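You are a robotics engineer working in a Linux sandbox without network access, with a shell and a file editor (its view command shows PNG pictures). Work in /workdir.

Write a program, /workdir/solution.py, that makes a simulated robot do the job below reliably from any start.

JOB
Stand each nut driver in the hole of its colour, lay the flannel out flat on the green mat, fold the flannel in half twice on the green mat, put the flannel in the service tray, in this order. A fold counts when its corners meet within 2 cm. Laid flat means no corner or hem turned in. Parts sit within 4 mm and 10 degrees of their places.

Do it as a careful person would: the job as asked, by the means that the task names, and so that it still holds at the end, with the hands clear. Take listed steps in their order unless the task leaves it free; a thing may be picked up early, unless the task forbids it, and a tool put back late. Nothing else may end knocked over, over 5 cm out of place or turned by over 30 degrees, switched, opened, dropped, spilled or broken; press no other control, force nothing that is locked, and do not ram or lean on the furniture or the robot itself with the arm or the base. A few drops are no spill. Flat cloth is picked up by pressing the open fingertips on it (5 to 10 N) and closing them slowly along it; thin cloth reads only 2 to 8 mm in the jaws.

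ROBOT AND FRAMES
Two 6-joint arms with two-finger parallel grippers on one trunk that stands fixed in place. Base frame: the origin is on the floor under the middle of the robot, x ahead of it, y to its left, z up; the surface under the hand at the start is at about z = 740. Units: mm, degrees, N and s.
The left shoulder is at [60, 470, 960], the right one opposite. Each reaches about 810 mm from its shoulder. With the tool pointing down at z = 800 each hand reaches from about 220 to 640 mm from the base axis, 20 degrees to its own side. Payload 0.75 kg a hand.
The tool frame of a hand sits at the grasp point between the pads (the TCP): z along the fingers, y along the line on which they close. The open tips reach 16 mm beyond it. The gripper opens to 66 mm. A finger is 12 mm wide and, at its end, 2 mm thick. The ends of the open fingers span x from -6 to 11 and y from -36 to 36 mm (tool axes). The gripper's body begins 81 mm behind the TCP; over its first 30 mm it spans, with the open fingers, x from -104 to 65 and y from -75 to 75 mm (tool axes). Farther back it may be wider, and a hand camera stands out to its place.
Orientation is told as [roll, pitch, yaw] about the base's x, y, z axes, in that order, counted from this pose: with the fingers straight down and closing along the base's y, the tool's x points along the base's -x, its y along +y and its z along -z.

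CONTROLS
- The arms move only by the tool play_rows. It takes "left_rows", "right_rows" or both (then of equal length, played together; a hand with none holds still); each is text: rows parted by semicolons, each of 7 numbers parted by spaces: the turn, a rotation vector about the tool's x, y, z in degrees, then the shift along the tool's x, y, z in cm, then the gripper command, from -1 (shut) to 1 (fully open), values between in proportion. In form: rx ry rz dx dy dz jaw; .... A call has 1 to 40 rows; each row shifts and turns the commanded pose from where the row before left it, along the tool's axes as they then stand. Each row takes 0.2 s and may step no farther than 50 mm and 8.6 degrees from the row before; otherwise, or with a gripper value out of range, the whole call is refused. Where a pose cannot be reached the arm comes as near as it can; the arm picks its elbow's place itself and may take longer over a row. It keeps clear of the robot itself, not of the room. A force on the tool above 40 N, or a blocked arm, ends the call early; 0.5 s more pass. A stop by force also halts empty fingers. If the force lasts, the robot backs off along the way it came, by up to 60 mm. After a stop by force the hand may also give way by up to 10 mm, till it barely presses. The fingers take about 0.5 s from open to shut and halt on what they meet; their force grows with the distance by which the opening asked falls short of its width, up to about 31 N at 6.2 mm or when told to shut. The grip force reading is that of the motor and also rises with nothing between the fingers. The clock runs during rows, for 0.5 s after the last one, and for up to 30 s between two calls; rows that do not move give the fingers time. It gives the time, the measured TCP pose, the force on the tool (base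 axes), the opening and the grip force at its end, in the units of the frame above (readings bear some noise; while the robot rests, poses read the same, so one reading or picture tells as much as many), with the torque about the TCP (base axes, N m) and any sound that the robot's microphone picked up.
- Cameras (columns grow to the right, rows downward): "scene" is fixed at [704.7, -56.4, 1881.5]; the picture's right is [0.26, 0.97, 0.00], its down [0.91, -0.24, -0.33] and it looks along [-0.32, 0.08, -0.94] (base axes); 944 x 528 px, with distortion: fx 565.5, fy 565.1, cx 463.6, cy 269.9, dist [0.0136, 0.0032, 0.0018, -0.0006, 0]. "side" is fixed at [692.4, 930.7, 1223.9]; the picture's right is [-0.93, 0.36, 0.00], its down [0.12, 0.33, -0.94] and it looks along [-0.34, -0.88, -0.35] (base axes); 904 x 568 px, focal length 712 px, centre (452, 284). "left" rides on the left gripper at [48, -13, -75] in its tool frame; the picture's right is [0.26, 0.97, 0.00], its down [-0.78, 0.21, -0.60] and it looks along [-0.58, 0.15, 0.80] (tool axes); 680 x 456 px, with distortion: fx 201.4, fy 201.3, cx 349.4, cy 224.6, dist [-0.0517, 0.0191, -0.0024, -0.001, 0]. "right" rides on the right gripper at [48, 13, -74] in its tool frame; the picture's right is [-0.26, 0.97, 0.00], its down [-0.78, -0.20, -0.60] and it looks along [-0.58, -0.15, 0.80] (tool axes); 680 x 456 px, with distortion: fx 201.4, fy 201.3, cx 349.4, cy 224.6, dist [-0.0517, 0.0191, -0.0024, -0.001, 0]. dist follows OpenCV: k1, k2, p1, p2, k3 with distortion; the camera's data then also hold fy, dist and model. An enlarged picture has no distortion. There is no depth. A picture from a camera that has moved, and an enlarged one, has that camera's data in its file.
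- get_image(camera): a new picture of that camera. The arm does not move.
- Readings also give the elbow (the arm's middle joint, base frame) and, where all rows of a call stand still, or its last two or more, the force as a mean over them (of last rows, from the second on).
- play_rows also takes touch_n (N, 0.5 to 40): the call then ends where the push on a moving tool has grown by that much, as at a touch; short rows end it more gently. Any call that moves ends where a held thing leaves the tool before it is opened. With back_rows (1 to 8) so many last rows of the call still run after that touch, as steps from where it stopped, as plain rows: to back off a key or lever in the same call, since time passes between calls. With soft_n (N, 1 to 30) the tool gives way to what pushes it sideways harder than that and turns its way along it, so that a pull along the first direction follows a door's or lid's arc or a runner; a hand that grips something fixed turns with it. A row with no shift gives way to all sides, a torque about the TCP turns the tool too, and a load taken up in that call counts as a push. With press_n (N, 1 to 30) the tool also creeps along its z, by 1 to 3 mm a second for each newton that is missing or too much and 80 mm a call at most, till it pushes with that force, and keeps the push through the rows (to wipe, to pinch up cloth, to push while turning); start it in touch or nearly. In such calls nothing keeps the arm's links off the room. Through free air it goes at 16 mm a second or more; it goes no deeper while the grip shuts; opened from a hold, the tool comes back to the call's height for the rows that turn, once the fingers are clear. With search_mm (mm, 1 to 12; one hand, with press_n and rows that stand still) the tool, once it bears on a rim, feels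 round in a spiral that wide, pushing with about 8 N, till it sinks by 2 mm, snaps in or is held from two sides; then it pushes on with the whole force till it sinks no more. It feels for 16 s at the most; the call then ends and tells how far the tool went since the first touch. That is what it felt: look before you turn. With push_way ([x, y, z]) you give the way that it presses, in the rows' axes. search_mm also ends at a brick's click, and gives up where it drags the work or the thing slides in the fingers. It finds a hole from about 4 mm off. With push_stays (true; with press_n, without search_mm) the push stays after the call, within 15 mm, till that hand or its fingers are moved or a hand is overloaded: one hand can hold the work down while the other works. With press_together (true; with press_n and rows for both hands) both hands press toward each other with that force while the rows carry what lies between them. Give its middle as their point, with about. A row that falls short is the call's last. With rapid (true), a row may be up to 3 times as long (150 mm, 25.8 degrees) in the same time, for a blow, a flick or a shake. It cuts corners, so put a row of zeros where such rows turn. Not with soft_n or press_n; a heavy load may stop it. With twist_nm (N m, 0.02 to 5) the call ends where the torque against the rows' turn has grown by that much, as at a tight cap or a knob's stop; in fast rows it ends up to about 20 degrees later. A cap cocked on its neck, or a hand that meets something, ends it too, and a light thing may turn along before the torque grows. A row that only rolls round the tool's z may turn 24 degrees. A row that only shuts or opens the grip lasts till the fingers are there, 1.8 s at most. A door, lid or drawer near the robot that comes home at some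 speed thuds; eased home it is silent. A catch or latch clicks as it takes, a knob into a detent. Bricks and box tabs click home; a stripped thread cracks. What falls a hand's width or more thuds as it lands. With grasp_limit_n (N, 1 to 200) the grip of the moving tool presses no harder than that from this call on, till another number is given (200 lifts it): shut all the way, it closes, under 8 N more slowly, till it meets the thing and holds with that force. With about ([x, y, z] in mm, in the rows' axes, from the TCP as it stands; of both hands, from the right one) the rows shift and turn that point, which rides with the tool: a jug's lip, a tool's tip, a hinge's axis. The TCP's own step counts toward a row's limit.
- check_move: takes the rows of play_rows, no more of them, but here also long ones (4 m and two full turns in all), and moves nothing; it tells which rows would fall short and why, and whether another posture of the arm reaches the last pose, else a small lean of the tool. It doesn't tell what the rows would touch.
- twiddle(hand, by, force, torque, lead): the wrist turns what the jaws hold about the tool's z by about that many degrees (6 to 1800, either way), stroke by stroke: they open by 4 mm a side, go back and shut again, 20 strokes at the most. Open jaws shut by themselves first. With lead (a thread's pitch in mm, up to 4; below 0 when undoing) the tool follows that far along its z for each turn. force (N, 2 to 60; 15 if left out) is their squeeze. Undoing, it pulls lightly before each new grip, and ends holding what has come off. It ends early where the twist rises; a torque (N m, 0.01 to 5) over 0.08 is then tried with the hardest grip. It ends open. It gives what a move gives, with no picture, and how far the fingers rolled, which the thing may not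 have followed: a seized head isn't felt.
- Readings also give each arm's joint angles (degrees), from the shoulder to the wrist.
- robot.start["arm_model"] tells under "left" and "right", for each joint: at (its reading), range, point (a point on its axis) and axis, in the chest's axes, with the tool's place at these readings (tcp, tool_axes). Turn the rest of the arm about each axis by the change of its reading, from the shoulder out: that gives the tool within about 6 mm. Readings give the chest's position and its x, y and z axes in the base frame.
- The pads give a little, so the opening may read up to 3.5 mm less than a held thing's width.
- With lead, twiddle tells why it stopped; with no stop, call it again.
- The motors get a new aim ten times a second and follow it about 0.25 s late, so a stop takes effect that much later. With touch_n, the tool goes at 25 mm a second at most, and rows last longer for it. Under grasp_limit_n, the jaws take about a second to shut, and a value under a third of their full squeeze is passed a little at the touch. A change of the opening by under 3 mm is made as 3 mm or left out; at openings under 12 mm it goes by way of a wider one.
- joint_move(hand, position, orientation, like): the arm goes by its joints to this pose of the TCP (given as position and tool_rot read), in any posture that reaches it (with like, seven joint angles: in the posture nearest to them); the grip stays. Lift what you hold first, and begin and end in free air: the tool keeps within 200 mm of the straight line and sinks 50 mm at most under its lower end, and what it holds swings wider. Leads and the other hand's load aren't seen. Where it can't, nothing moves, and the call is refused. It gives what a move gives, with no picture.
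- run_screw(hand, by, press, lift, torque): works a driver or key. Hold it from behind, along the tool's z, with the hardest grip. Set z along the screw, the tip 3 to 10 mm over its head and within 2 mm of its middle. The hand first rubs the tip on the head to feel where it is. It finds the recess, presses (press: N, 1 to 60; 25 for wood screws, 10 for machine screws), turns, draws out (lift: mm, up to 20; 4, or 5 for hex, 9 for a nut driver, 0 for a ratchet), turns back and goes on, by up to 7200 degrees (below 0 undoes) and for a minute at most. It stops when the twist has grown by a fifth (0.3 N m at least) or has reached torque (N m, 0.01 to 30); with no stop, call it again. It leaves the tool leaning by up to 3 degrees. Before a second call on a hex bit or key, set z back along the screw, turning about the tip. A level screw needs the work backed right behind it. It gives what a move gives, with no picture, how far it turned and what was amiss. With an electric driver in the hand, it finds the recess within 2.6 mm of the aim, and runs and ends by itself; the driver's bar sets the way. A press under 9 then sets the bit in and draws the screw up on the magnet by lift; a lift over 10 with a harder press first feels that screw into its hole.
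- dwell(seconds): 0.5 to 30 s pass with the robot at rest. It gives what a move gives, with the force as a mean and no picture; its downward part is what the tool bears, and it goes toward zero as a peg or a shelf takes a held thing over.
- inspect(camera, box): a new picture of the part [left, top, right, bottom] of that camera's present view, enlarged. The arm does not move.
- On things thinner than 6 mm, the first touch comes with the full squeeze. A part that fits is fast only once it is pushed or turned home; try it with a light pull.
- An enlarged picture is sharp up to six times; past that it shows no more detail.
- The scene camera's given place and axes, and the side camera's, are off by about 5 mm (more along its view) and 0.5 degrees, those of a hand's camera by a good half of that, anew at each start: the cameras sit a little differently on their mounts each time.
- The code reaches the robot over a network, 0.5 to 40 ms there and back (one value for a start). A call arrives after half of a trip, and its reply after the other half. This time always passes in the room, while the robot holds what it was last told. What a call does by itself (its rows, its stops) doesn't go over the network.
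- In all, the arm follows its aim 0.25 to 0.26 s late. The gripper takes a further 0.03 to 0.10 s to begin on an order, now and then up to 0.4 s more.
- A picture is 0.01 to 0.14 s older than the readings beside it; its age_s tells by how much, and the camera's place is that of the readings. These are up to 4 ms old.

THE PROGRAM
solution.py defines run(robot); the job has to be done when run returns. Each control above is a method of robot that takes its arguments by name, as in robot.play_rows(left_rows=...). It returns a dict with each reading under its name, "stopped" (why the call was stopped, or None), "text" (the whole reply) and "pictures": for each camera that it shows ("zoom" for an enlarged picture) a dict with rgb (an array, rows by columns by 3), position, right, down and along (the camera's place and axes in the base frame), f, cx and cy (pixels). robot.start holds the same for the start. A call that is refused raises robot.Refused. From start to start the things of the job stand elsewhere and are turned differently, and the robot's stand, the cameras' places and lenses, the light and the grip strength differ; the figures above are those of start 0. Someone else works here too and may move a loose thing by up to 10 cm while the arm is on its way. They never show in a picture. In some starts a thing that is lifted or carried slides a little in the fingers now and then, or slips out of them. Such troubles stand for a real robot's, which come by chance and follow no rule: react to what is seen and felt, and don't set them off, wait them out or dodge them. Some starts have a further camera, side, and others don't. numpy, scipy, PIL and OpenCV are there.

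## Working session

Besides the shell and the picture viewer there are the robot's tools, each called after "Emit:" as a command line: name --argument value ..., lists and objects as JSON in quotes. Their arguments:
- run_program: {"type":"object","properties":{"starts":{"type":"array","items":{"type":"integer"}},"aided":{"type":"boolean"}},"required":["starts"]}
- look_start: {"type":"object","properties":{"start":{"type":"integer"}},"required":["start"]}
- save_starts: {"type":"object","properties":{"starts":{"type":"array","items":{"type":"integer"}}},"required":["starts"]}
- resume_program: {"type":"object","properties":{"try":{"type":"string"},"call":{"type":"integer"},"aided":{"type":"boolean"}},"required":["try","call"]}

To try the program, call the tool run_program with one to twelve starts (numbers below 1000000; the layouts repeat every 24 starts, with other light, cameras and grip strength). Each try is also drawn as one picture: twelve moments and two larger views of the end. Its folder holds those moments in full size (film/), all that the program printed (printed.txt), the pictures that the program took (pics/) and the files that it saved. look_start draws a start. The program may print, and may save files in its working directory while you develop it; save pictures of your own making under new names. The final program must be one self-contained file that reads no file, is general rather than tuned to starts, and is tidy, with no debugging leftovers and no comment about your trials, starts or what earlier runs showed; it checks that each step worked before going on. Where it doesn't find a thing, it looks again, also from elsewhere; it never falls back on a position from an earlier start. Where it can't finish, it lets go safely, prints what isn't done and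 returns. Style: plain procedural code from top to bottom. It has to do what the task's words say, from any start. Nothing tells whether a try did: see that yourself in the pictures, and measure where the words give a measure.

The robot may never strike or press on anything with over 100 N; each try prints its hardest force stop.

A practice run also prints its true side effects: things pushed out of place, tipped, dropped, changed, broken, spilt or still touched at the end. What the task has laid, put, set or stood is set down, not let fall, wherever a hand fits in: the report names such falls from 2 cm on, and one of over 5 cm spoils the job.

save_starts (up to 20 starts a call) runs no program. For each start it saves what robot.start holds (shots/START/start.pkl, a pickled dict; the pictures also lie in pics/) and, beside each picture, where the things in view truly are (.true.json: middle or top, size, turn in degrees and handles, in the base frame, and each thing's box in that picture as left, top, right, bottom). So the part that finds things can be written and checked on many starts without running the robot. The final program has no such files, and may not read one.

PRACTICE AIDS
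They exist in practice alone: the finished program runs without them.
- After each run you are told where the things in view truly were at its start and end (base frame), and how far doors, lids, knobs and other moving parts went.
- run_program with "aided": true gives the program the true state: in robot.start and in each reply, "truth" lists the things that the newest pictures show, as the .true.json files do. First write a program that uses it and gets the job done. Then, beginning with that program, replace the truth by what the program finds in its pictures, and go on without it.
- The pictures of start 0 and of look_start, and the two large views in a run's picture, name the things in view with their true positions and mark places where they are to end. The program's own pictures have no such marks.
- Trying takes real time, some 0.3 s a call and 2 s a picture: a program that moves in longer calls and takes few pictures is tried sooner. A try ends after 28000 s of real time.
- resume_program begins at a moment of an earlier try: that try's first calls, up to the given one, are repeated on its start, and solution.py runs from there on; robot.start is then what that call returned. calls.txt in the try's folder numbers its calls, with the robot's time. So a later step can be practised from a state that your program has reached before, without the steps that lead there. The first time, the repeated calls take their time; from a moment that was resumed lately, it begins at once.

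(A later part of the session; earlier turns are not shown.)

```bash
cd /workdir; grep -h -B1 "CLOSE STOPPED" runs/091_start*/log.txt | grep TEXT | cut -c1-330 | sort | uniq -c | sort -rn | head -30; echo; grep -A3 -n "CLOSE STOPPED" runs/091_start51/log.txt | head -5; grep -B4 "CLOSE STOPPED" runs/091_start48/log.txt | cut -c1-420 | head -40
```

```text
      2       TEXT right joints allow a turn about the tool's z of: [170.0, -170.0] stopped in row 5 (right hand): the held thing left the tool; the commanded pose is now the measured one
      1       TEXT right joints allow a turn about the tool's z of: [180.0, -170.0] stopped in row 5 (right hand): the held thing left the tool; the commanded pose is now the measured one
      1       TEXT right joints allow a turn about the tool's z of: [160.0, -180.0] stopped in row 6 (right hand): the held thing left the tool; the commanded pose is now the measured one
      1       TEXT right joints allow a turn about the tool's z of: [130.0, -220.0] stopped in row 6 (right hand): the held thing left the tool; the commanded pose is now the measured one
      1       TEXT left joints allow a turn about the tool's z of: [80.0, -220.0] right joints allow a turn about the tool's z of: [140.0, -80.0] stops so far: 1, the hardest at 40 N stopped in row 6 (right hand): the force on the tool passed its limit at 40 N (the readings are from after the stop); the commanded pose is now the measure
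      1       TEXT left joints allow a turn about the tool's z of: [70.0, -210.0] right joints allow a turn about the tool's z of: [100.0, -250.0] stops so far: 7, the hardest at 43 N stopped in row 6 (right hand): the force on the tool passed its limit at 43 N (the readings are from after the stop); the commanded pose is now the measur
      1       TEXT left joints allow a turn about the tool's z of: [70.0, -130.0] right joints allow a turn about the tool's z of: [160.0, -70.0] stops so far: 3, the hardest at 47 N stopped in row 6 (right hand): the force on the tool passed its limit at 44 N (the readings are from after the stop); the commanded pose is now the measure
      1       TEXT left joints allow a turn about the tool's z of: [60.0, -220.0] right joints allow a turn about the tool's z of: [150.0, -70.0] stops so far: 2, the hardest at 47 N stopped in row 6 (right hand): the force on the tool passed its limit at 47 N (the readings are from after the stop); the commanded pose is now the measure
      1       TEXT left joints allow a turn about the tool's z of: [60.0, -200.0] right joints allow a turn about the tool's z of: [120.0, -230.0] stops so far: 8, the hardest at 50 N stopped in row 13 (right hand): the force on the tool passed its limit at 50 N (the readings are from after the stop); the commanded pose is now the measu
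      1       TEXT left joints allow a turn about the tool's z of: [150.0, -200.0] right joints allow a turn about the tool's z of: [220.0, -60.0] stops so far: 16, the hardest at 50 N stopped in row 7 (right hand): the force on the tool passed its limit at 40 N (the readings are from after the stop); the commanded pose is now the measu
      1       TEXT left joints allow a turn about the tool's z of: [150.0, -200.0] right joints allow a turn about the tool's z of: [220.0, -50.0] stops so far: 17, the hardest at 50 N stopped in row 6 (right hand): the force on the tool passed its limit at 45 N (the readings are from after the stop); the commanded pose is now the measu
      1       TEXT left joints allow a turn about the tool's z of: [150.0, -200.0] right joints allow a turn about the tool's z of: [210.0, -60.0] stops so far: 18, the hardest at 50 N stopped in row 6 (right hand): the force on the tool passed its limit at 48 N (the readings are from after the stop); the commanded pose is now the measu
      1       TEXT left joints allow a turn about the tool's z of: [150.0, -200.0] right joints allow a turn about the tool's z of: [210.0, -140.0] stopped in row 9 (right hand): the held thing left the tool; the commanded pose is now the measured one
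      1       TEXT left joints allow a turn about the tool's z of: [150.0, -190.0] right joints allow a turn about the tool's z of: [240.0, -60.0] stops so far: 15, the hardest at 50 N stopped in row 10 (right hand): the force on the tool passed its limit at 46 N (the readings are from after the stop); the commanded pose is now the meas
      1       TEXT left joints allow a turn about the tool's z of: [140.0, -210.0] right joints allow a turn about the tool's z of: [50.0, -220.0] stops so far: 10, the hardest at 50 N stopped in row 6 (right hand): the force on the tool passed its limit at 42 N (the readings are from after the stop); the commanded pose is now the measu
      1       TEXT left joints allow a turn about the tool's z of: [140.0, -210.0] right joints allow a turn about the tool's z of: [250.0, -100.0] stops so far: 4, the hardest at 44 N stopped in row 7 (right hand): the force on the tool passed its limit at 41 N (the readings are from after the stop); the commanded pose is now the measu
      1       TEXT left joints allow a turn about the tool's z of: [140.0, -200.0] right joints allow a turn about the tool's z of: [60.0, -220.0] stops so far: 9, the hardest at 50 N stopped in row 7 (right hand): the force on the tool passed its limit at 41 N (the readings are from after the stop); the commanded pose is now the measur
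      1       TEXT left joints allow a turn about the tool's z of: [140.0, -200.0] right joints allow a turn about the tool's z of: [250.0, -100.0] stops so far: 3, the hardest at 44 N stopped in row 7 (right hand): the force on the tool passed its limit at 44 N (the readings are from after the stop); the commanded pose is now the measu
      1       TEXT left joints allow a turn about the tool's z of: [140.0, -200.0] right joints allow a turn about the tool's z of: [250.0, -100.0] stops so far: 2, the hardest at 43 N stopped in row 7 (right hand): the force on the tool passed its limit at 43 N (the readings are from after the stop); the commanded pose is now the measu
      1       TEXT left joints allow a turn about the tool's z of: [140.0, -200.0] right joints allow a turn about the tool's z of: [250.0, -100.0] stops so far: 1, the hardest at 41 N stopped in row 6 (right hand): the force on the tool passed its limit at 41 N (the readings are from after the stop); the commanded pose is now the measu
      1       TEXT left joints allow a turn about the tool's z of: [140.0, -200.0] right joints allow a turn about the tool's z of: [220.0, -130.0] stopped in row 8 (right hand): the held thing left the tool; the commanded pose is now the measured one
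      1       TEXT left joints allow a turn about the tool's z of: [130.0, -220.0] right joints allow a turn about the tool's z of: [250.0, -100.0] stops so far: 6, the hardest at 44 N stopped in row 7 (right hand): the force on the tool passed its limit at 44 N (the readings are from after the stop); the commanded pose is now the measu
      1       TEXT left joints allow a turn about the tool's z of: [130.0, -210.0] right joints allow a turn about the tool's z of: [250.0, -100.0] stops so far: 5, the hardest at 44 N stopped in row 7 (right hand): the force on the tool passed its limit at 40 N (the readings are from after the stop); the commanded pose is now the measu
      1       TEXT left joints allow a turn about the tool's z of: [120.0, -220.0] right joints allow a turn about the tool's z of: [250.0, -100.0] stops so far: 9, the hardest at 50 N stopped in row 7 (right hand): the force on the tool passed its limit at 50 N (the readings are from after the stop); the commanded pose is now the measu
      1       TEXT left joints allow a turn about the tool's z of: [120.0, -220.0] right joints allow a turn about the tool's z of: [250.0, -100.0] stops so far: 8, the hardest at 45 N stopped in row 7 (right hand): the force on the tool passed its limit at 41 N (the readings are from after the stop); the commanded pose is now the measu
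      1       TEXT left joints allow a turn about the tool's z of: [120.0, -220.0] right joints allow a turn about the tool's z of: [250.0, -100.0] stops so far: 7, the hardest at 45 N stopped in row 6 (right hand): the force on the tool passed its limit at 45 N (the readings are from after the stop); the commanded pose is now the measu
      1       TEXT left joints allow a turn about the tool's z of: [120.0, -220.0] right joints allow a turn about the tool's z of: [250.0, -100.0] stops so far: 14, the hardest at 50 N stopped in row 7 (right hand): the force on the tool passed its limit at 46 N (the readings are from after the stop); the commanded pose is now the meas
      1       TEXT left joints allow a turn about the tool's z of: [120.0, -220.0] right joints allow a turn about the tool's z of: [250.0, -100.0] stops so far: 13, the hardest at 50 N stopped in row 7 (right hand): the force on the tool passed its limit at 43 N (the readings are from after the stop); the commanded pose is now the meas
      1       TEXT left joints allow a turn about the tool's z of: [120.0, -220.0] right joints allow a turn about the tool's z of: [250.0, -100.0] stops so far: 12, the hardest at 50 N stopped in row 6 (right hand): the force on the tool passed its limit at 46 N (the readings are from after the stop); the commanded pose is now the meas
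      1       TEXT left joints allow a turn about the tool's z of: [120.0, -220.0] right joints allow a turn about the tool's z of: [250.0, -100.0] stops so far: 11, the hardest at 50 N stopped in row 6 (right hand): the force on the tool passed its limit at 45 N (the readings are from after the stop); the commanded pose is now the meas

336:CLOSE STOPPED
337-[ 619  430.6] n2  | l [333.1  68.2 743. ] e[0.9 0.4 1.1] q[-58  42  87   7  51  30] F[1 0 0] w44.4 g0 | r [ 356.5 -225.2  743.3] e[-0.2 -0.   0. ] q[ 42  27 117  -5  30 -46] F[-1  0  0] w44.4 g0 
338-[ 622  432.1] n5  | l [328.9  68.8 800.6] e[-3.4  1.  -1.3] q[-58  36  85   6  59  31] F[ 0  0 -4] w44.5 g0 | r [ 357.1 -223.9  803.4] e[0.5 1.3 0.2] q[ 42  18 116  -4  40 -48] F[ 0  0 -4] w44.4 g0 
339-[ 624  433.4] n4  | l [328.8  66.9 913.4] e[-3.5 -0.8 -1.6] q[-58  27  77   5  76  33] F[ 1 -2 -4] w44.5 g0 
   pic c121_scenez
[1539  889.4] n6  | l [282.8   7.2 746.3] e[ 0.8 -0.9  2.3] q[-60  36 107 -66  13  94] F[-4  9 10] w43.8 g0 | r [ 271.9 -110.   744.1] e[1.  0.8 0.1] q[ 50  27 129 -65 -16  31] F[-4 -4  3] w44.1 g0 
[1542  891.0] n14 {'press_n': 7.0} | l [279.2   5.6 745.7] e[-24.7  -2.2   1.7] q[-60  36 106 -62  14  90] F[ 0 -2  0] w30.9 g0 | r [ 269.6 -108.7  743.2] e[-23.3   2.3  -0.8] q[ 50  27 128 -69 -16  35] F[-2 -4  6] w31.6 g1 stopped in row 6 (right hand): the force on the tool passed its limit at 40 N (the readings are from after the stop); the commanded pose is now the measured one
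      TEXT left joints allow a turn about the tool's z of: [80.0, -220.0] right joints allow a turn about the tool's z of: [140.0, -80.0] stops so far: 1, the hardest at 40 N stopped in row 6 (right hand): the force on the tool passed its limit at 40 N (the readings are from after the stop); the commanded pose is now the measured one
CLOSE STOPPED
--
   pic c123_scenez
[1572  924.0] n6  | l [280.3   6.6 746.5] e[0.4 0.4 2.5] q[-59  36 110 -92  13 120] F[-4  8 10] w44.0 g0 | r [ 271.  -110.4  744.3] e[1.7 0.4 0.3] q[ 48  28 130 -55 -21  20] F[-3 -3  5] w43.5 g0 
[1576  925.7] n14 {'press_n': 7.0} | l [280.9   2.7 746.8] e[-20.9  -3.3   2.8] q[-59  37 109 -90  14 119] F[ 1 -2  1] w30.7 g0 | r [ 268.8 -106.5  743.2] e[-22.5   4.6  -0.8] q[ 49  28 130 -58 -21  22] F[-1 -3  3] w27.0 g2 stopped in row 6 (right hand): the force on the tool passed its limit at 47 N (the readings are from after the stop); the commanded pose is now the measured one
      TEXT left joints allow a turn about the tool's z of: [60.0, -220.0] right joints allow a turn about the tool's z of: [150.0, -70.0] stops so far: 2, the hardest at 47 N stopped in row 6 (right hand): the force on the tool passed its limit at 47 N (the readings are from after the stop); the commanded pose is now the measured one
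CLOSE STOPPED
--
   pic c125_scenez
[1604  957.0] n6  | l [281.9   6.7 747.2] e[ 1.2 -0.3  3.2] q[-58  37 112  71 -19 -42] F[-4 10 11] w44.0 g1 | r [ 271.8 -112.   744.6] e[1.8 0.1 0.6] q[ 47  28 132 -51 -26  15] F[-4 -3  5] w44.0 g0 
[1608  958.7] n14 {'press_n': 7.0} | l [281.    5.2 746.3] e[-21.7  -1.6   2.3] q[-58  37 111  74 -19 -44] F[ 1 -1 -1] w30.5 g0 | r [ 269.2 -108.6  743.8] e[-22.8   3.7  -0.2] q[ 47  29 132 -51 -27  13] F[-2 -4  7] w27.6 g3 stopped in row 6 (right hand): the force on the tool passed its limit at 44 N (the readings are from after the stop); the commanded pose is now the measured one
      TEXT left joints allow a turn about the tool's z of: [70.0, -130.0] right joints allow a turn about the tool's z of: [160.0, -70.0] stops so far: 3, the hardest at 47 N stopped in row 6 (right hand): the force on the tool passed its limit at 44 N (the readings are from after the stop); the commanded pose is now the measured one
CLOSE STOPPED
```

```bash
cd /workdir; cat src/f_drivers.py src/g_standing.py src/e_survey.py
```

```text
# ---------------------------------------------------------------- the nut drivers

HANDLE_LENGTH, DRIVER_LENGTH, AXIS_HEIGHT = 76.0, 126.0, 10.3
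GRIP_TO_TIP, HOLE_RADIUS, HOLE_DEPTH = 98.0, 6.5, 48.0
# The hue of each handle, its tolerance and the least strength of the colour.
HUES = {"red": (-4, 24, 0.5), "orange": (-50, 20, 0.56), "yellow": (-86, 17, 0.5),
        "green": (-138, 30, 0.28), "blue": (122, 35, 0.28)}


def appearance(rgb):
    """Tint with a little of the brightness, so that shadows count less than colours."""
    return np.concatenate([tint(rgb), 0.4 * np.log(rgb.mean(-1, keepdims=True) + 8)], -1)


def looks_like(look, ground, colour):
    strength = length(look[..., :2])
    if colour == "black":
        darker = ground[..., 2] - look[..., 2]
        return (strength < 0.18 + 0.8 * np.clip(darker, 0, 0.3)) & (darker > 0.08) & (ground[..., 2] > 1.6)
    hue, tolerance, least = HUES[colour]
    return ((np.abs(wrap(np.degrees(np.arctan2(look[..., 1], look[..., 0])) - hue)) < tolerance)
            & (strength > least) & ((look - ground)[..., :2] @ direction(hue) > 0.18) & (look[..., 2] > 1.6))


def ground_at(xy):
    return TRAY_FLOOR_Z if within(S.tray, TRAY_INSIDE, xy) else TABLE_Z


def handle_guesses(camera, colour, centre, half, z):
    """Where a bar of a handle's size and colour stands out: a list of (score, place, heading)."""
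    view, places, _ = top_view(camera, centre, half + 50, z, 2.0)
    look, size, guesses = appearance(view), view.shape[:2], []
    for angle in np.arange(0.0, 180.0, 10.0):
        turn = cv2.getRotationMatrix2D(((size[0] - 1) / 2,) * 2, -angle, 1.0)
        level = cv2.warpAffine(look, turn, size, borderMode=cv2.BORDER_REPLICATE)
        strip, patch = cv2.blur(level, (1, 27)), cv2.blur(level, (9, 3))
        facets = [np.roll(strip, 4 * side, 1) for side in (1, -1)]
        flanks = [np.roll(strip, 9 * side, 1) for side in (1, -1)]
        contrasts = [length(facet - flank) for facet, flank in zip(facets, flanks)]
        contrasts += [1.5 * length(np.roll(patch, 16 * end, 0) - np.roll(patch, 23 * end, 0)) for end in (1, -1)]
        score = (np.min(contrasts, 0) + 0.2 * np.mean(contrasts, 0)) * looks_like(sum(facets) / 2, sum(flanks) / 2, colour)
        for _ in range(4):
            i, j = np.unravel_index(score.argmax(), size)
            offset = about_z(angle)[:2, :2] @ (2.0 * np.array([i, j]) - size[0] + 1)
            guesses.append((score[i, j], centre[:2] + offset, angle))
            score[max(i - 20, 0):i + 21, max(j - 8, 0):j + 9] = 0
    kept = []
    for guess in sorted(guesses, key=lambda guess: -guess[0]):
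        if guess[0] > 0.1 and all(length(guess[1] - other[1]) > 25 for other in kept):
            kept.append(guess)
    return kept


def handle_edge(camera, starts, way, steps, z):
    """How far from these points a handle ends, coming from outside along the steps."""
    points = at_height(starts[:, None] + steps[:, None] * way, z)
    profile = appearance(sample(camera["rgb"].astype(np.float32), project(camera, points)).mean(0))
    change = length(profile - profile[:5].mean(0))
    k = max(1, np.argmax(change > 0.5 * change.max()))
    return np.interp(0.5 * change.max(), change[k - 1:k + 1], steps[k - 1:k + 1])


def find_driver(camera, colour, centre, half):
    """A lying driver: the middle of its handle and the heading of its shaft, or None."""
    z = ground_at(centre) + AXIS_HEIGHT
    found = []
    for score, middle, angle in handle_guesses(camera, colour, np.asarray(centre, float), half, z):
        for _ in range(3):
            way = direction(angle)
            sides = np.array([[handle_edge(camera, middle + (end * np.arange(6.0, 24, 2))[:, None] * way,
                                           side * across(way), np.arange(22, 3, -0.5), z) for side in (1, -1)]
                              for end in (1, -1)])
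            ends = [handle_edge(camera, middle + np.array([[-8], [-7], [7], [8]]) * across(way), end * way,
                                np.arange(53, 24, -0.5), z) for end in (1, -1)]
            aside = (sides[:, 0] - sides[:, 1]) / 2
            middle = middle + aside.mean() * across(way) + (ends[0] - ends[1]) / 2 * way
            angle += np.degrees((aside[0] - aside[1]) / 28)
        # Seen at a slant, the thickness of a handle adds to each of its ends.
        offset, height = (middle - camera["position"][:2]) @ way, camera["position"][2] - z
        excess = 6.0 * np.abs(offset + np.array([40, -40])) / height
        middle, ends = middle - (excess[0] - excess[1]) / 2 * way, ends - excess
        shafts = [shaft_contrast(camera, middle, angle + turn, z) for turn in (0, 180)]
        facets, flanks = (appearance(lengthwise(camera, middle, angle, np.arange(-26.0, 18, 2), np.array(lanes), z)).mean((0, 1))
                          for lanes in ([-9.0, -7.5, 7.5, 9.0], [-19.0, 19.0]))
        if S.debug: S.debug(colour, middle, angle, sides.sum(1), sum(ends), aside, shafts, facets, flanks)  # DEV
        if (16 < sides.sum(1).min() and 20.5 < sides.sum(1).max() < 30 and np.ptp(sides.sum(1)) < 6.5 and 68 < sum(ends) < 84
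                and np.abs(aside).max() < 1.0 and max(shafts) > 0.1 and looks_like(facets, flanks, colour)):
            level = ground_at(middle) + AXIS_HEIGHT
            middle = meet_level(camera["position"], unit(at_height(middle, z) - camera["position"]), level)
            score *= min(max(shafts) - min(shafts), 0.2) * (3 if level > TRAY_FLOOR_Z + AXIS_HEIGHT - 1 else 1)
            found.append(SimpleNamespace(score=score, middle=middle,
                                         heading=wrap(angle if shafts[0] > shafts[1] else angle + 180)))
    return max(found, key=lambda driver: driver.score, default=None)


def lengthwise(camera, middle, angle, along, aside, z):
    """The colours on a grid that lies along a heading."""
    way = direction(angle)
    points = at_height(middle + along[:, None, None] * way + aside[:, None] * across(way), z)
    return sample(camera["rgb"].astype(np.float32), project(camera, points))


def shaft_contrast(camera, middle, angle, z):
    """How much a thin grey rod stands out from the ground beyond this end of a handle."""
    strip = appearance(lengthwise(camera, middle, angle, np.arange(50.0, 82, 2), np.arange(-10.0, 11), z))
    rod = strip[:, 6:15]
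    stands_out = np.minimum(length(rod - strip[:, :2].mean(1, keepdims=True)),
                            length(rod - strip[:, -2:].mean(1, keepdims=True)))
    return np.percentile((stands_out * (length(rod[..., :2]) < 0.45)).max(1), 30)


def find_socket(camera, hole):
    """From the dark crescent of a hole: its middle, and where the socket's end is seen on the rail."""
    cell = 0.2
    view, places, _ = top_view(camera, hole, 22, RAIL_Z, cell)
    level, radius = np.log(view @ [0.15, 0.35, 0.5] + 5), length(places - hole)
    ring, darkest = np.median(level[(radius > 9) & (radius < 14)]), np.percentile(level[radius < 9], 1)
    if ring - darkest < 0.4:
        return None
    dark = np.clip(0.5 + 4 * (0.42 - (level - darkest) / (ring - darkest)), 0, 1).astype(np.float32)
    grid = np.stack(np.mgrid[-70:71, -70:71], -1) * cell
    rim = length(grid) - HOLE_RADIUS
    kernel = np.where(rim < 0, 1.0, -1.5) * (np.abs(rim) < 1.0)
    middle = places.reshape(-1, 2)[(cv2.filter2D(dark, -1, kernel) * (radius < 6)).argmax()]
    covered = ((1 - 2 * dark) * (length(places - middle) < HOLE_RADIUS - 0.3)).astype(np.float32)
    slant = (middle - camera["position"][:2]) / (camera["position"][2] - RAIL_Z)
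    up_shaft = grid @ slant / (slant @ slant)
    best = (4.0, middle + 11 * unit(slant))
    for size in np.arange(3.9, 5.7, 0.25):
        shape = ((length(grid - up_shaft.clip(0, 14)[..., None] * slant) < size)
                 | (length(grid - up_shaft.clip(0)[..., None] * slant) < 3.3))
        score = cv2.filter2D(covered, -1, shape.astype(np.float32), borderType=cv2.BORDER_CONSTANT) * cell ** 2
        if score.max() > best[0]:
            best = (score.max(), places.reshape(-1, 2)[score.argmax()])
            S.size = size  # DEV
    return middle, best[1]


def grip_geometry(lean):
    """For fingers that touch the ground at this lean: the gripped point and the shaft's way, in the tool."""
    way = np.array([-np.cos(np.radians(lean)), 0, np.sin(np.radians(lean))])
    down = np.array([way[2], 0, -way[0]])
    return np.array([5.0 + np.clip(lean / 6, -4, 4), 0, 16.0]) - (AXIS_HEIGHT - 1.0) * down - 4.0 * way, way


def upright_axes(way, yaw):
    """The tool's axes that hold a shaft straight down, with the fingers pointing toward the yaw."""
    lean = np.degrees(np.arctan2(-way[0], way[2]))
    return tool_axes(yaw, lean) @ about_z(180)


def posture_cost(q):
    near_end = np.maximum(0, 12 - np.minimum(q - JOINT_LOW, JOINT_HIGH - q))
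    return near_end.sum() + max(0, 16 - abs(q[4]))


def plan_standing(hand, hole, tip, way, start):
    """The best posture with the shaft's tip just over a hole: (cost, posture), or None."""
    plans = []
    for turn in range(-30, 31, 5):
        axes = upright_axes(way, S.tray[2] + turn)
        before = at_height(hole - 50 * direction(S.tray[2]), RAIL_Z + 35)
        for q in postures(hand, at_height(hole, RAIL_Z + 12), axes, tip, 2):
            ends = [p for place in (before, at_height(hole, TRAY_FLOOR_Z))
                    for p in postures(hand, place, axes, tip, 2) if np.abs(p - q).max() < 60]
            if len(ends) == 2:
                cost = max(posture_cost(p) for p in ends + [q]) + 0.15 * abs(turn)
                plans.append((cost + 0.02 * np.abs(q - start)[3:].sum(), q))
    return min(plans, key=lambda plan: plan[0], default=None)


def grip_place(driver):
    return driver.middle + at_height(direction(driver.heading), 0) * (DRIVER_LENGTH - GRIP_TO_TIP - HANDLE_LENGTH / 2)


def free_slot(colour):
    """Where in the tray a driver can lie, pointing at the rail, well away from the others."""
    slots = from_frame(S.tray, [[-166, y] for y in range(-115, 116, 23)])
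    others = [driver.middle[:2] + along * direction(driver.heading) for name, driver in S.lying.items()
              if driver and name != colour for along in (-30, 10, 50, 85)]
    room = [min([length(other - slot - along * direction(S.tray[2])) for other in others for along in (-30, 10, 50, 85)]
                + [70.0]) - 0.02 * length(slot - S.tray[:2]) for slot in slots]
    return SimpleNamespace(middle=at_height(slots[np.argmax(room)], TRAY_FLOOR_Z + AXIS_HEIGHT), heading=S.tray[2])


def grips(driver, leans, rolls):
    """The ways in which the hands can grip a lying driver."""
    for hand in HANDS:
        for lean in leans:
            for roll in rolls:
                point, way = grip_geometry(lean)
                axes = tool_axes(driver.heading + roll, lean)
                for q in postures(hand, grip_place(driver), axes, point, 1):
                    yield SimpleNamespace(hand=hand, lean=lean, roll=roll, point=point, posture=q,
                                          way=way * (-1 if roll else 1),
                                          cost=0.5 * posture_cost(q) + 0.02 * distance_from(hand, driver.middle))


def plan_grip(driver, colour):
    """The best grip for standing a driver in its hole or, failing that, for laying it handier."""
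    plans = []
    for grip in grips(driver, (26, 22, 30, 34, 18), [0]):
        standing = plan_standing(grip.hand, S.holes[colour], grip.point + GRIP_TO_TIP * grip.way, grip.way, grip.posture)
        if standing:
            grip.cost, grip.stands = grip.cost + standing[0] + 0.4 * abs(grip.lean - 26), True
            plans.append(grip)
    for grip in () if plans else grips(driver, (0, 15, -15, 30, -30, 42), [0, 180]):
        if laying_posture(grip, free_slot(colour)) is not None:
            grip.cost, grip.stands = grip.cost + 0.1 * abs(grip.lean), False
            plans.append(grip)
    return min(plans, key=lambda grip: grip.cost, default=None)


def laying_posture(grip, slot):
    for turn in (0, 20, -20, 45, -45):
        options = postures(grip.hand, grip_place(slot), tool_axes(slot.heading + grip.roll + turn, grip.lean), grip.point)
        if options:
            return nearest_posture(grip.hand, options)
    return None


def look_for_drivers():
    """Look from above for all drivers that don't stand yet."""
    park(HANDS, tray_corners(60))
    camera = take_close_up("scene", tray_corners(30))
    S.lying = {colour: find_driver(camera, colour, from_frame(S.tray, [-130, 0]), 190)
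               for colour in COLOURS if colour not in S.standing}
    log("lying", {c: d and np.r_[d.middle, d.heading] for c, d in S.lying.items()})  # DEV


def search_driver(colour):
    """Look for a lying driver in the tray and round it, from above and then with the hands."""
    look_for_drivers()
    driver = S.lying[colour]
    for x, y in ((0, 0), (0, -1), (1, 0), (0, 1), (1, -1), (1, 1)):
        centre = from_frame(S.tray, [-130 + 220 * x, 220 * y])
        driver = driver or find_driver(take_close_up("scene", square_round(centre, 220, TABLE_Z)), colour, centre, 150)
    for x, y in ((-170, 0), (-170, -90), (-170, 90), (-80, 0), (-80, -90), (-80, 90), (-130, -230), (80, 0)):
        centre = from_frame(S.tray, [x, y])
        hand = min(HANDS, key=lambda hand: distance_from(hand, centre))
        options = postures(hand, at_height(centre, 900), tool_axes(bearing(hand, centre), -5), margin=2)
        if options and not driver:
            park([other_hand(hand)], mat_corners())
            travel(hand, max(options, key=lambda q: q[4]), FULLY_OPEN)
            driver = find_driver(take_picture(hand), colour, centre, 110)
    return driver


def pick_up_driver(colour):
    """Grip a driver by its handle and lift it; returns the grip, or None."""
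    driver = S.lying.get(colour)
    for _ in range(4):
        driver = driver or search_driver(colour)
        grip = driver and plan_grip(driver, colour)
        if not grip:
            return None
        hand, axes = grip.hand, tool_axes(driver.heading + grip.roll, grip.lean)
        park([other_hand(hand)], mat_corners())
        above = grip_place(driver) + 65 * UP + at_height(20 * unit(axes[:2, 0]), 0)
        travel(hand, line(hand, grip.posture, above, point=grip.point)[-1], FULLY_OPEN, 835)
        camera = take_picture(hand)
        expected, driver = driver, find_driver(camera, colour, driver.middle, 40)
        log("look", colour, expected, driver and np.r_[driver.middle - expected.middle, driver.heading])  # DEV
        if driver and length(driver.middle - expected.middle) < 12 and abs(wrap(driver.heading - expected.heading)) < 10:
            break
    else:
        return None
    S.lying[colour] = None
    place, axes = grip_place(driver), tool_axes(driver.heading + grip.roll, grip.lean)
    move(hand, place + 28 * UP, axes, grip.point, 12, 38.0)
    settle([hand], 2.0, grip.point)
    move(hand, place, axes, grip.point, 5, touch_n=14)
    if now_at(hand, grip.point)[0][2] < place[2] + 7:
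        set_opening([hand], 0.0, 1)
        set_opening([hand], 0.0, 2)
    place, axes = now_at(hand, TCP)
    grip.way = axes.T @ at_height(direction(driver.heading), 0)
    grip.tip = axes.T @ (driver.middle - place) + (DRIVER_LENGTH - HANDLE_LENGTH / 2) * grip.way
    grip.way[1] = grip.tip[1] = 0.0
    S.held = dict(vars(grip), colour=colour)  # DEV
    if not holds_driver(hand):
        set_opening([hand], 38.0)
    move(hand, aimed_at(hand)[0] + 50 * UP, step=15)
    anchor(hand)
    return grip if holds_driver(hand) else None


def holds_driver(hand):
    return 16 < width(hand) < 27


def carry_driver(grip, end):
    """Swing a held driver to a posture; returns whether it is there and still held."""
    load = [grip.tip, grip.tip - DRIVER_LENGTH * grip.way]
    for _ in range(3):
        stopped = follow({grip.hand: swing(grip.hand, S.goal[grip.hand], end, load, 12, 30)})
        if not stopped or not holds_driver(grip.hand):
            break
        move(grip.hand, aimed_at(grip.hand)[0] + 30 * UP, step=15)
        anchor(grip.hand)
    return not stopped and holds_driver(grip.hand)


def lay_driver(colour, grip):
    """Set a held driver down in the tray, to be gripped afresh."""
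    hand, low = grip.hand, laying_posture(grip, free_slot(colour))
    low = grip.posture if low is None else low
    place, axes = tool_pose(hand, low, grip.point)
    if carry_driver(grip, line(hand, low, place + 55 * UP, point=grip.point)[-1]):
        move(hand, place + 25 * UP, axes, grip.point, 10)
        move(hand, place + 2 * UP, axes, grip.point, 5, touch_n=14)
    set_opening([hand], 38.0)
    move(hand, aimed_at(hand)[0] + 50 * UP, step=15)


def lower_onto(hand, place, axes, tip):
    """Come down to a place with every joint from the same side each time, so that misses repeat."""
    high = line(hand, S.goal[hand], place + 11 * UP, axes, tip, 12)
    end = solve_near(hand, place, axes, high[-1], tip)
    back = high[-1] - end
    back = np.where(back < -0.05, -1, 1) * np.maximum(np.abs(back), 0.35)
    return follow({hand: high + [end + share * back for share in (1, 1, 0.7, 0.4, 0.15, 0)]})


def enter_hole(grip, hole, axes):
    """Bring the socket over a hole by sight and try it; returns whether it went in."""
    hand, aim, tries = grip.hand, hole.copy(), 0
    for look in range(10):
        lower_onto(hand, at_height(aim, RAIL_Z + 4), axes, grip.tip)
        camera = take_close_up(hand, square_round(hole, 26, RAIL_Z))
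        seen = holds_driver(hand) and find_socket(camera, hole)
        if not seen:
            return False
        ray = unit(at_height(seen[1], RAIL_Z) - camera["position"])
        miss = seen[0] - meet_level(camera["position"], ray, now_at(hand, grip.tip)[0][2])[:2]
        log("socket", "hole", seen[0] - hole, "miss", miss, "tip", now_at(hand, grip.tip)[0] - at_height(hole, RAIL_Z), S.size)  # DEV
        if length(miss) > 0.8 + 0.1 * look:
            aim = aim + 0.85 * miss
            if length(aim - hole) > 13:
                return False
            continue
        move(hand, at_height(aim, RAIL_Z - 13), axes, grip.tip, 4)
        height = now_at(hand, grip.tip)[0][2] - RAIL_Z
        log("tried", height, now_at(hand, grip.tip)[0] - aimed_at(hand, grip.tip)[0])  # DEV
        if height < -9.5:
            return True
        take_close_up(hand, square_round(hole, 26, RAIL_Z))  # DEV
        grip.tip, tries = grip.tip + 0.6 * (height + 1) * grip.way, tries + 1
        if tries == 3:
            break
    return False


def stand_driver(colour, grip):
    """Stand a held driver in its hole and let go; returns whether it was let go in the hole."""
    hand, hole = grip.hand, S.holes[colour]
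    plan = plan_standing(hand, hole, grip.tip, grip.way, S.goal[hand])
    if plan is None:
        return False
    axes, before = tool_pose(hand, plan[1])[1], at_height(hole - 50 * direction(S.tray[2]), RAIL_Z + 35)
    if not carry_driver(grip, line(hand, plan[1], before, axes, grip.tip)[-1]):
        return False
    move(hand, at_height(hole, RAIL_Z + 22), axes, grip.tip, 12)
    if enter_hole(grip, hole, axes):
        move(hand, at_height(aimed_at(hand, grip.tip)[0], RAIL_Z - HOLE_DEPTH + 3), axes, grip.tip, 6)
        tip = now_at(hand, grip.tip)[0]
        log("deep", tip - at_height(hole, RAIL_Z), tip - aimed_at(hand, grip.tip)[0])  # DEV
        take_close_up(hand, square_round(hole, 30, RAIL_Z))  # DEV
        if tip[2] < RAIL_Z - HOLE_DEPTH + 14 and length(tip - aimed_at(hand, grip.tip)[0]) < 11:
            set_opening([hand], 40.0)
            move(hand, aimed_at(hand)[0] - 55 * axes[:, 2], step=15)
            S.standing.add(colour)
            return True
    move(hand, at_height(aimed_at(hand, grip.tip)[0], RAIL_Z + 30), axes, grip.tip, 8)
    anchor(hand)
    move(hand, before, axes, grip.tip, 12)
    return False


def stand_drivers():
    look_for_drivers()
    for _ in range(5):
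        for colour in COLOURS:
            grip = colour not in S.standing and pick_up_driver(colour)
            if grip and not (grip.stands and stand_driver(colour, grip)):
                log("FAILED", colour, width(grip.hand))  # DEV
                if holds_driver(grip.hand):
                    lay_driver(colour, grip)
                look_for_drivers()
        if len(S.standing) == len(COLOURS):
            return


# ---------------------------------------------------------------- getting to know the workplace

# Where a hand looks from: distance, turn of the arm, height, turn of the tool, lean.
MAT_VIEWS = ((330, -14, 900, 45, 0), (500, -8, 960, -50, 20), (420, 4, 890, -65, 0),
             (560, 6, 900, 55, 15), (300, 14, 980, -20, 0), (450, 14, 930, 75, 0))
RAIL_VIEWS = ((-110, -70, 930, 25, 5), (-70, 0, 900, -10, 15), (-110, 70, 930, -35, 5))


def add_view(views, name):
    picture = S.robot.get_image(camera=name)["pictures"][name]
    views.append(SimpleNamespace(name=name, picture=picture, reading=S.reading.get(name), rings={}))


def look_from(views, hand, place, yaw, lean):
    """Take a calibration picture from this place or, if it is too far, from nearer by."""
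    home = SHOULDER[hand][:2]
    for share in (1.0, 0.92, 0.84, 0.76):
        xy = np.clip(home + share * (place[:2] - home), [250, -620], [900, 480])
        options = postures(hand, at_height(xy, place[2]), tool_axes(yaw, lean), margin=3)
        if options:
            travel(hand, max(options, key=lambda q: q[4]), floor=880)
            settle([hand], 8.0)
            add_view(views, hand)
            return


def survey():
    """Find the mat and the holes, and calibrate arms and cameras on them."""
    everywhere = square_round(np.array([480.0, 0.0]), 300, TABLE_Z)
    views = []
    for hand in HANDS:
        anchor(hand)
    park(HANDS, everywhere)
    for _ in range(3):
        camera = take_picture("scene")
        S.mat = find_mat(camera)
        rings = np.array([ring[0] for ring in find_rings(camera, [550, 0], (400, 750))])
        if S.mat is not None and in_one_row(rings).sum() >= 3:
            break
        park(HANDS, everywhere + [-100, 0, 0])
    else:
        raise Trouble("the mat or the tray is not to be seen")
    S.tray = tray_frame(rings[in_one_row(rings)])
    park(HANDS, mat_corners())
    add_view(views, "scene")
    for attempt in range(3):
        for hand in HANDS:
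            middle = np.clip(bearing(hand, S.mat), -52, 52)
            for reach, turn, z, yaw, lean in MAT_VIEWS:
                place = SHOULDER[hand][:2] + (reach - 25 * attempt) * direction(middle + turn)
                look_from(views, hand, at_height(place, z + 25 * attempt), middle + turn + yaw, lean)
            for x, y, z, yaw, lean in RAIL_VIEWS if distance_from(hand, S.tray) < 850 else ():
                place = from_frame(S.tray, [x - 25 * attempt, y])
                look_from(views, hand, at_height(place, z), S.tray[2] + yaw, lean)
            park([hand], everywhere)
        if calibrate(views):
            log("survey", S.mat, S.holes, S.model, S.mount, S.lag)  # DEV
            S.tray = tray_frame(np.array(list(S.holes.values())))
            return
    raise Trouble("the holes were not found, or the cameras could not be calibrated")
```

```bash
cd /workdir; for s in 50 68 62 66 53; do echo == $s; grep -B3 "CLOSE STOPPED" runs/091_start$s/log.txt | grep -v TEXT | grep press_n | cut -c1-260 | head -12; done; grep -h "press_n': 7" runs/091_start*/log.txt | grep -v stopped | grep "| l .*| r" | sed -e 's/.*| l .*q\(\[[^]]*\]\).*| r .*q\(\[[^]]*\]\).*/\1 \2/' | head -70
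```

```text
== 50
[1241  767.7] n14 {'press_n': 7.0} | l [ 285.5 -193.9  743.4] e[-20.9  -6.5  -0.6] q[-69  64  52 -15  27  33] F[-1  3  3] w28.5 g0 | r [ 301.5 -485.2  740.6] e[-27.3  -5.4  -3.4] q[ -6  13 147   7  17  71] F[-1 -1 10] w31.5 g2 stopped in row 6 (right hand): th
[1274  801.0] n14 {'press_n': 7.0} | l [ 302.3 -198.9  743.2] e[ -5.1 -11.2  -0.8] q[-69  65  50  -7  24  28] F[-1  2  1] w4.0 g3 | r [ 327.8 -487.9  740.8] e[-3.   0.4 -3.2] q[ -8  14 146  18  11  57] F[-2  1  2] w1.5 g19 stopped in row 13 (right hand): the f
[1509  950.5] n14 {'press_n': 7.0} | l [ 292.1 -133.3  742.2] e[-19.3  -3.4  -1.8] q[-68  62  49  -4  50  32] F[ 1 -3 -1] w26.8 g0 | r [ 274.3 -481.1  741.1] e[-25.2  -1.7  -2.9] q[ -6  10 153   9  14  70] F[ 2  0 -1] w30.2 g0 stopped in row 7 (right hand): th
[1544  980.4] n14 {'press_n': 7.0} | l [ 290.1 -130.1  742.1] e[-21.7  -0.4  -1.9] q[-68  62  49  -5  51  33] F[-1  3  3] w30.5 g0 | r [ 269.1 -483.1  740.8] e[-29.8  -3.5  -3.2] q[ -7  10 153   9  14  71] F[2 1 6] w35.0 g0 stopped in row 6 (right hand): the f
[1778 1118.7] n14 {'press_n': 7.0} | l [ 289.9 -174.5  744.3] e[-12.5  -6.3   0.3] q[-67  64  48 -18  39  48] F[ 2 -1  1] w20.2 g0 | r [ 269.6 -467.   741. ] e[-24.4  -0.3  -3. ] q[  2  10 154   1  13 -83] F[ 2 -1  1] w25.0 g0 stopped in row 8 (right hand): th
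== 68
[ 288  283.6] n8 {'press_n': 7.0} | r [ 459.2 -282.8  743. ] e[ 0.5 -1.9  1. ] q[24 36 97  3 47 -4] F[ 1 -1  2] w14.9 g0 stopped in row 5 (right hand): the held thing left the tool; the commanded pose is now the measured one
[ 578  418.1] n14 {'press_n': 7.0} | l [286.8 -83.2 742.2] e[-22.5   3.2  -1.8] q[-68  60  51   1  62  31] F[ 3 -5  2] w30.8 g1 | r [ 298.3 -413.   740.1] e[-29.2  -2.9  -3.9] q[ 14  14 146   0  19 -75] F[-3  0 10] w31.9 g2 stopped in row 6 (right hand): the f
[ 614  450.7] n14 {'press_n': 7.0} | l [291.4 -85.7 742. ] e[-18.4  -0.8  -2. ] q[-69  64  43   3  69  28] F[ 2 -3 -1] w26.7 g0 | r [ 306.  -410.7  740.4] e[-20.5  -0.7  -3.6] q[ 14  14 145   0  18 -75] F[ 7  0 -3] w30.8 g0 stopped in row 7 (right hand): the f
[ 647  483.1] n14 {'press_n': 7.0} | l [292.3 -87.7 742.2] e[-20.4  -1.1  -1.8] q[-68  61  49   1  62  32] F[ 3 -6  2] w26.2 g1 | r [ 296.7 -414.9  740. ] e[-29.8  -3.6  -4. ] q[ 14  14 146   1  19 -77] F[-1  0 10] w31.3 g3 stopped in row 7 (right hand): the f
[ 680  515.5] n14 {'press_n': 7.0} | l [295.3 -87.4 742.2] e[-19.7  -0.5  -1.8] q[-67  61  49   0  62  35] F[  5 -12   0] w26.7 g0 | r [ 296.2 -410.8  739.9] e[-28.8  -1.6  -4.1] q[ 15  14 146   0  19 -75] F[-2  1  9] w31.3 g2 stopped in row 7 (right hand): th
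[ 719  551.8] n14 {'press_n': 7.0} | l [301.  -87.  742.3] e[-16.3   0.5  -1.7] q[-67  61  48   0  63  37] F[-2  5  1] w25.9 g0 | r [ 302.2 -413.   740.6] e[-22.8  -3.2  -3.4] q[ 14  14 145   0  18 -76] F[5 0 0] w31.3 g0 stopped in row 7 (right hand): the forc
[ 747  582.7] n14 {'press_n': 7.0} | l [304.9 -87.2 742.3] e[-18.4   5.1  -1.7] q[-66  63  45  -2  65  45] F[-4 11  0] w26.7 g0 | r [ 297.4 -415.9  740. ] e[-29.1  -4.3  -4. ] q[ 13  14 146   0  19 -77] F[-2  1 10] w31.6 g3 stopped in row 7 (right hand): the f
[ 778  614.3] n14 {'press_n': 7.0} | l [305.4 -86.6 742.5] e[-20.8   4.8  -1.5] q[-65  59  52  -6  59  50] F[-1  2  1] w31.3 g1 | r [ 293.5 -414.   739.8] e[-31.5  -3.1  -4.2] q[ 14  13 147   1  18 -76] F[-2  1 10] w31.3 g3 stopped in row 6 (right hand): the f
[ 810  645.2] n14 {'press_n': 7.0} | l [305.4 -89.7 742.6] e[-20.5   2.5  -1.4] q[-65  60  50  -6  59  50] F[0 1 0] w26.7 g1 | r [ 294.8 -412.7  739.8] e[-30.2  -2.3  -4.2] q[ 14  14 146   1  19 -76] F[-1  0 10] w31.6 g2 stopped in row 7 (right hand): the forc
[ 844  674.6] n14 {'press_n': 7.0} | l [309.4 -89.5 742.5] e[-16.8   4.6  -1.5] q[-64  61  50  -6  60  51] F[-2  3  1] w25.9 g0 | r [ 298.4 -414.2  740.3] e[-26.6  -3.1  -3.7] q[ 14  13 146   1  18 -77] F[1 0 3] w32.9 g1 stopped in row 7 (right hand): the forc
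[ 883  710.8] n14 {'press_n': 7.0} | l [309.7 -90.3 742.8] e[-18.5   3.7  -1.2] q[-64  61  49  -6  60  52] F[ 4 -9  2] w30.5 g0 | r [ 293.4 -415.2  740. ] e[-30.1  -2.6  -4. ] q[ 14  13 147   0  18 -76] F[-2  0 10] w32.1 g2 stopped in row 6 (right hand): the f
[ 916  740.7] n14 {'press_n': 7.0} | l [311.4 -86.5 742.5] e[-16.5   6.9  -1.5] q[-64  60  50  -6  60  52] F[ 3 -5  2] w30.8 g0 | r [ 293.4 -415.9  739.8] e[-30.1  -4.3  -4.2] q[ 13  13 147   1  18 -77] F[-2  0 10] w31.3 g2 stopped in row 6 (right hand): the f
== 62
[1009  651.3] n14 {'press_n': 7.0} | l [290.2 180.3 741.6] e[-10.9  -1.4  -2.4] q[-55  26 119  11  29  24] F[ 2 -2 -3] w16.3 g0 | r [ 281.2 -163.8  742.6] e[-12.2  -0.   -1.4] q[ 58  27 117  -9  30 -33] F[ 2  3 -4] w17.3 g0 stopped in row 9 (right hand): the h
== 66
[1006  992.0] n8 {'press_n': 7.0} | r [ 484.2 -313.3  744. ] e[ 3.3 -0.5  2. ] q[21 38 94 -5 46  2] F[3 1 3] w15.1 g0 stopped in row 5 (right hand): the held thing left the tool; the commanded pose is now the measured one
== 53
[1299  771.7] n8 {'press_n': 7.0} | r [419.9 -34.3 742.5] e[ 2.6 -0.1  0.5] q[50 59 51  2 68  9] F[-4 -4  2] w8.0 g0 stopped in row 6 (right hand): the held thing left the tool; the commanded pose is now the measured one
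[1330  796.0] n8 {'press_n': 7.0} | r [420.1 -32.7 742.2] e[2.7 0.2 0.2] q[50 59 52  2 68 46] F[-3 -4  2] w6.5 g0 stopped in row 6 (right hand): the held thing left the tool; the commanded pose is now the measured one
[-65  47  77  11  45  39] [ 41  17 140 -20  16 -31]
[-65  52  68  14  54  16] [ 25  18 138 -11  15 -54]
[-66  44  83  15  47  16] [ 38  17 139 -21  17 -27]
[-57  61  49   4  53  30] [ 31  30 113 -14  26 -58]
[-58  53  66  11  55  28] [ 28  23 126 -15  20 -61]
[-68  64  50  -4  30  30] [-12  16 141  27  14  36]
[-66  63  46  -1  48  39] [  8  11 152  -4   6 -76]
[-61  63  50 -14  39  54] [  2  12 152 -13   5 -63]
[-68  62  49   2  47  31] [ -6  11 154  23   5  60]
[-67  65  43   5  49  24] [  4  14 146  -2   9 -79]
[-65  64  52 -34  30  72] [  2  11 155   1   4 -84]
[-55  58  56  12  63  28] [ 35  35 102  -7  31 -59]
[-58  43  86  14  47  26] [ 43  27 119 -13  26 -41]
[-59  46  79  15  52  18] [ 29  26 120  -7  21 -65]
[-54  40  91  14  44  31] [ 39  25 121 -14  23 -40]
[-56  40  92  15  44  24] [ 41  25 123 -14  24 -38]
[-54  41  89  14  44  30] [ 41  25 122 -15  24 -35]
[-55  49  74  12  51  33] [ 32  26 121 -12  22 -48]
[-55  41  90  14  43  33] [ 42  24 124 -16  23 -35]
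[-56  46  80  14  50  21] [ 30  28 117  -8  24 -60]
[-53  62  46   2  56  39] [ 15  29 114   0  24 -88]
[-54  60  52   0  49  39] [ 15  28 117  -2  22 -80]
[-57  61  50  10  63  43] [ 23  25 122  -5  21 -72]
[-50  57  56   9  58  47] [ 29  26 120 -13  24 -45]
[-57  57  56  12  62  26] [ 22  25 122 -10  21 -61]
[-63  62  45  10  66  25] [ 24  17 140 -17  12 -62]
[-62  63  47  -5  43  34] [ 19  18 137 -21  15 -48]
[-65  65  45  -5  35  27] [  3  21 131  -4  17 -87]
[-67  57  56  11  62  20] [ 28  15 144 -30  13 -34]
[-68  58  54  11  64  14] [ 22  14 147 -29   9 -42]
[-47  60  51  -5  47  45] [ 18  32 107  -8  31 -63]
[-52  60  51   4  56  48] [ 21  30 113 -10  28 -59]
[-46  61  50   5  56  43] [ 26  33 106 -12  32 -48]
[-51  62  47  -1  52  44] [ 22  30 112 -11  29 -55]
[-54  59  54   9  58  39] [ 23  31 111  -8  29 -64]
[-52  59  53   3  54  54] [ 22  31 110  -8  29 -63]
[-47  61  51 -10  43  51] [ 17  31 108  -9  30 -61]
[-52  60  51   8  59  43] [ 23  30 111 -10  29 -57]
[-49  61  49   9  60  36] [ 26  32 108 -11  30 -53]
[-53  61  49  10  62  27] [ 23  30 113 -11  28 -53]
[-49  61  50  -6  48  49] [ 25  31 109 -12  31 -48]
[-62  66  49 -21  24  42] [-12  20 135  14  15  63]
[-64  65  49 -11  28  30] [ -6  19 136  10  14  71]
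[-61  66  50 -37  21  60] [-14  18 138  16  15  56]
[-54  32 109  17  31  24] [ 47  31 110  -6  26 -68]
[-56  26 121  20  25  16] [ 59  28 115 -10  31 -27]
[-54  27 118  20  27  13] [ 54  30 112 -16  30 -28]
[-57  26 121  20  26  12] [ 57  29 115 -17  29 -19]
[-56  27 119  19  28  15] [ 55  29 114 -16  28 -30]
[-56  27 119  18  26  22] [ 58  28 117 -18  28 -23]
[-51  31 111  15  28  33] [ 54  28 116 -18  30 -15]
[-57  25 124  21  24  17] [ 59  29 114 -11  32 -19]
[-58  30 111  18  33   7] [ 48  29 114 -14  26 -43]
[-66  62  47   3  59  45] [ 14  14 147 -12   9 -62]
[-65  65  42   7  55  17] [  7  17 141  -3  12 -77]
```

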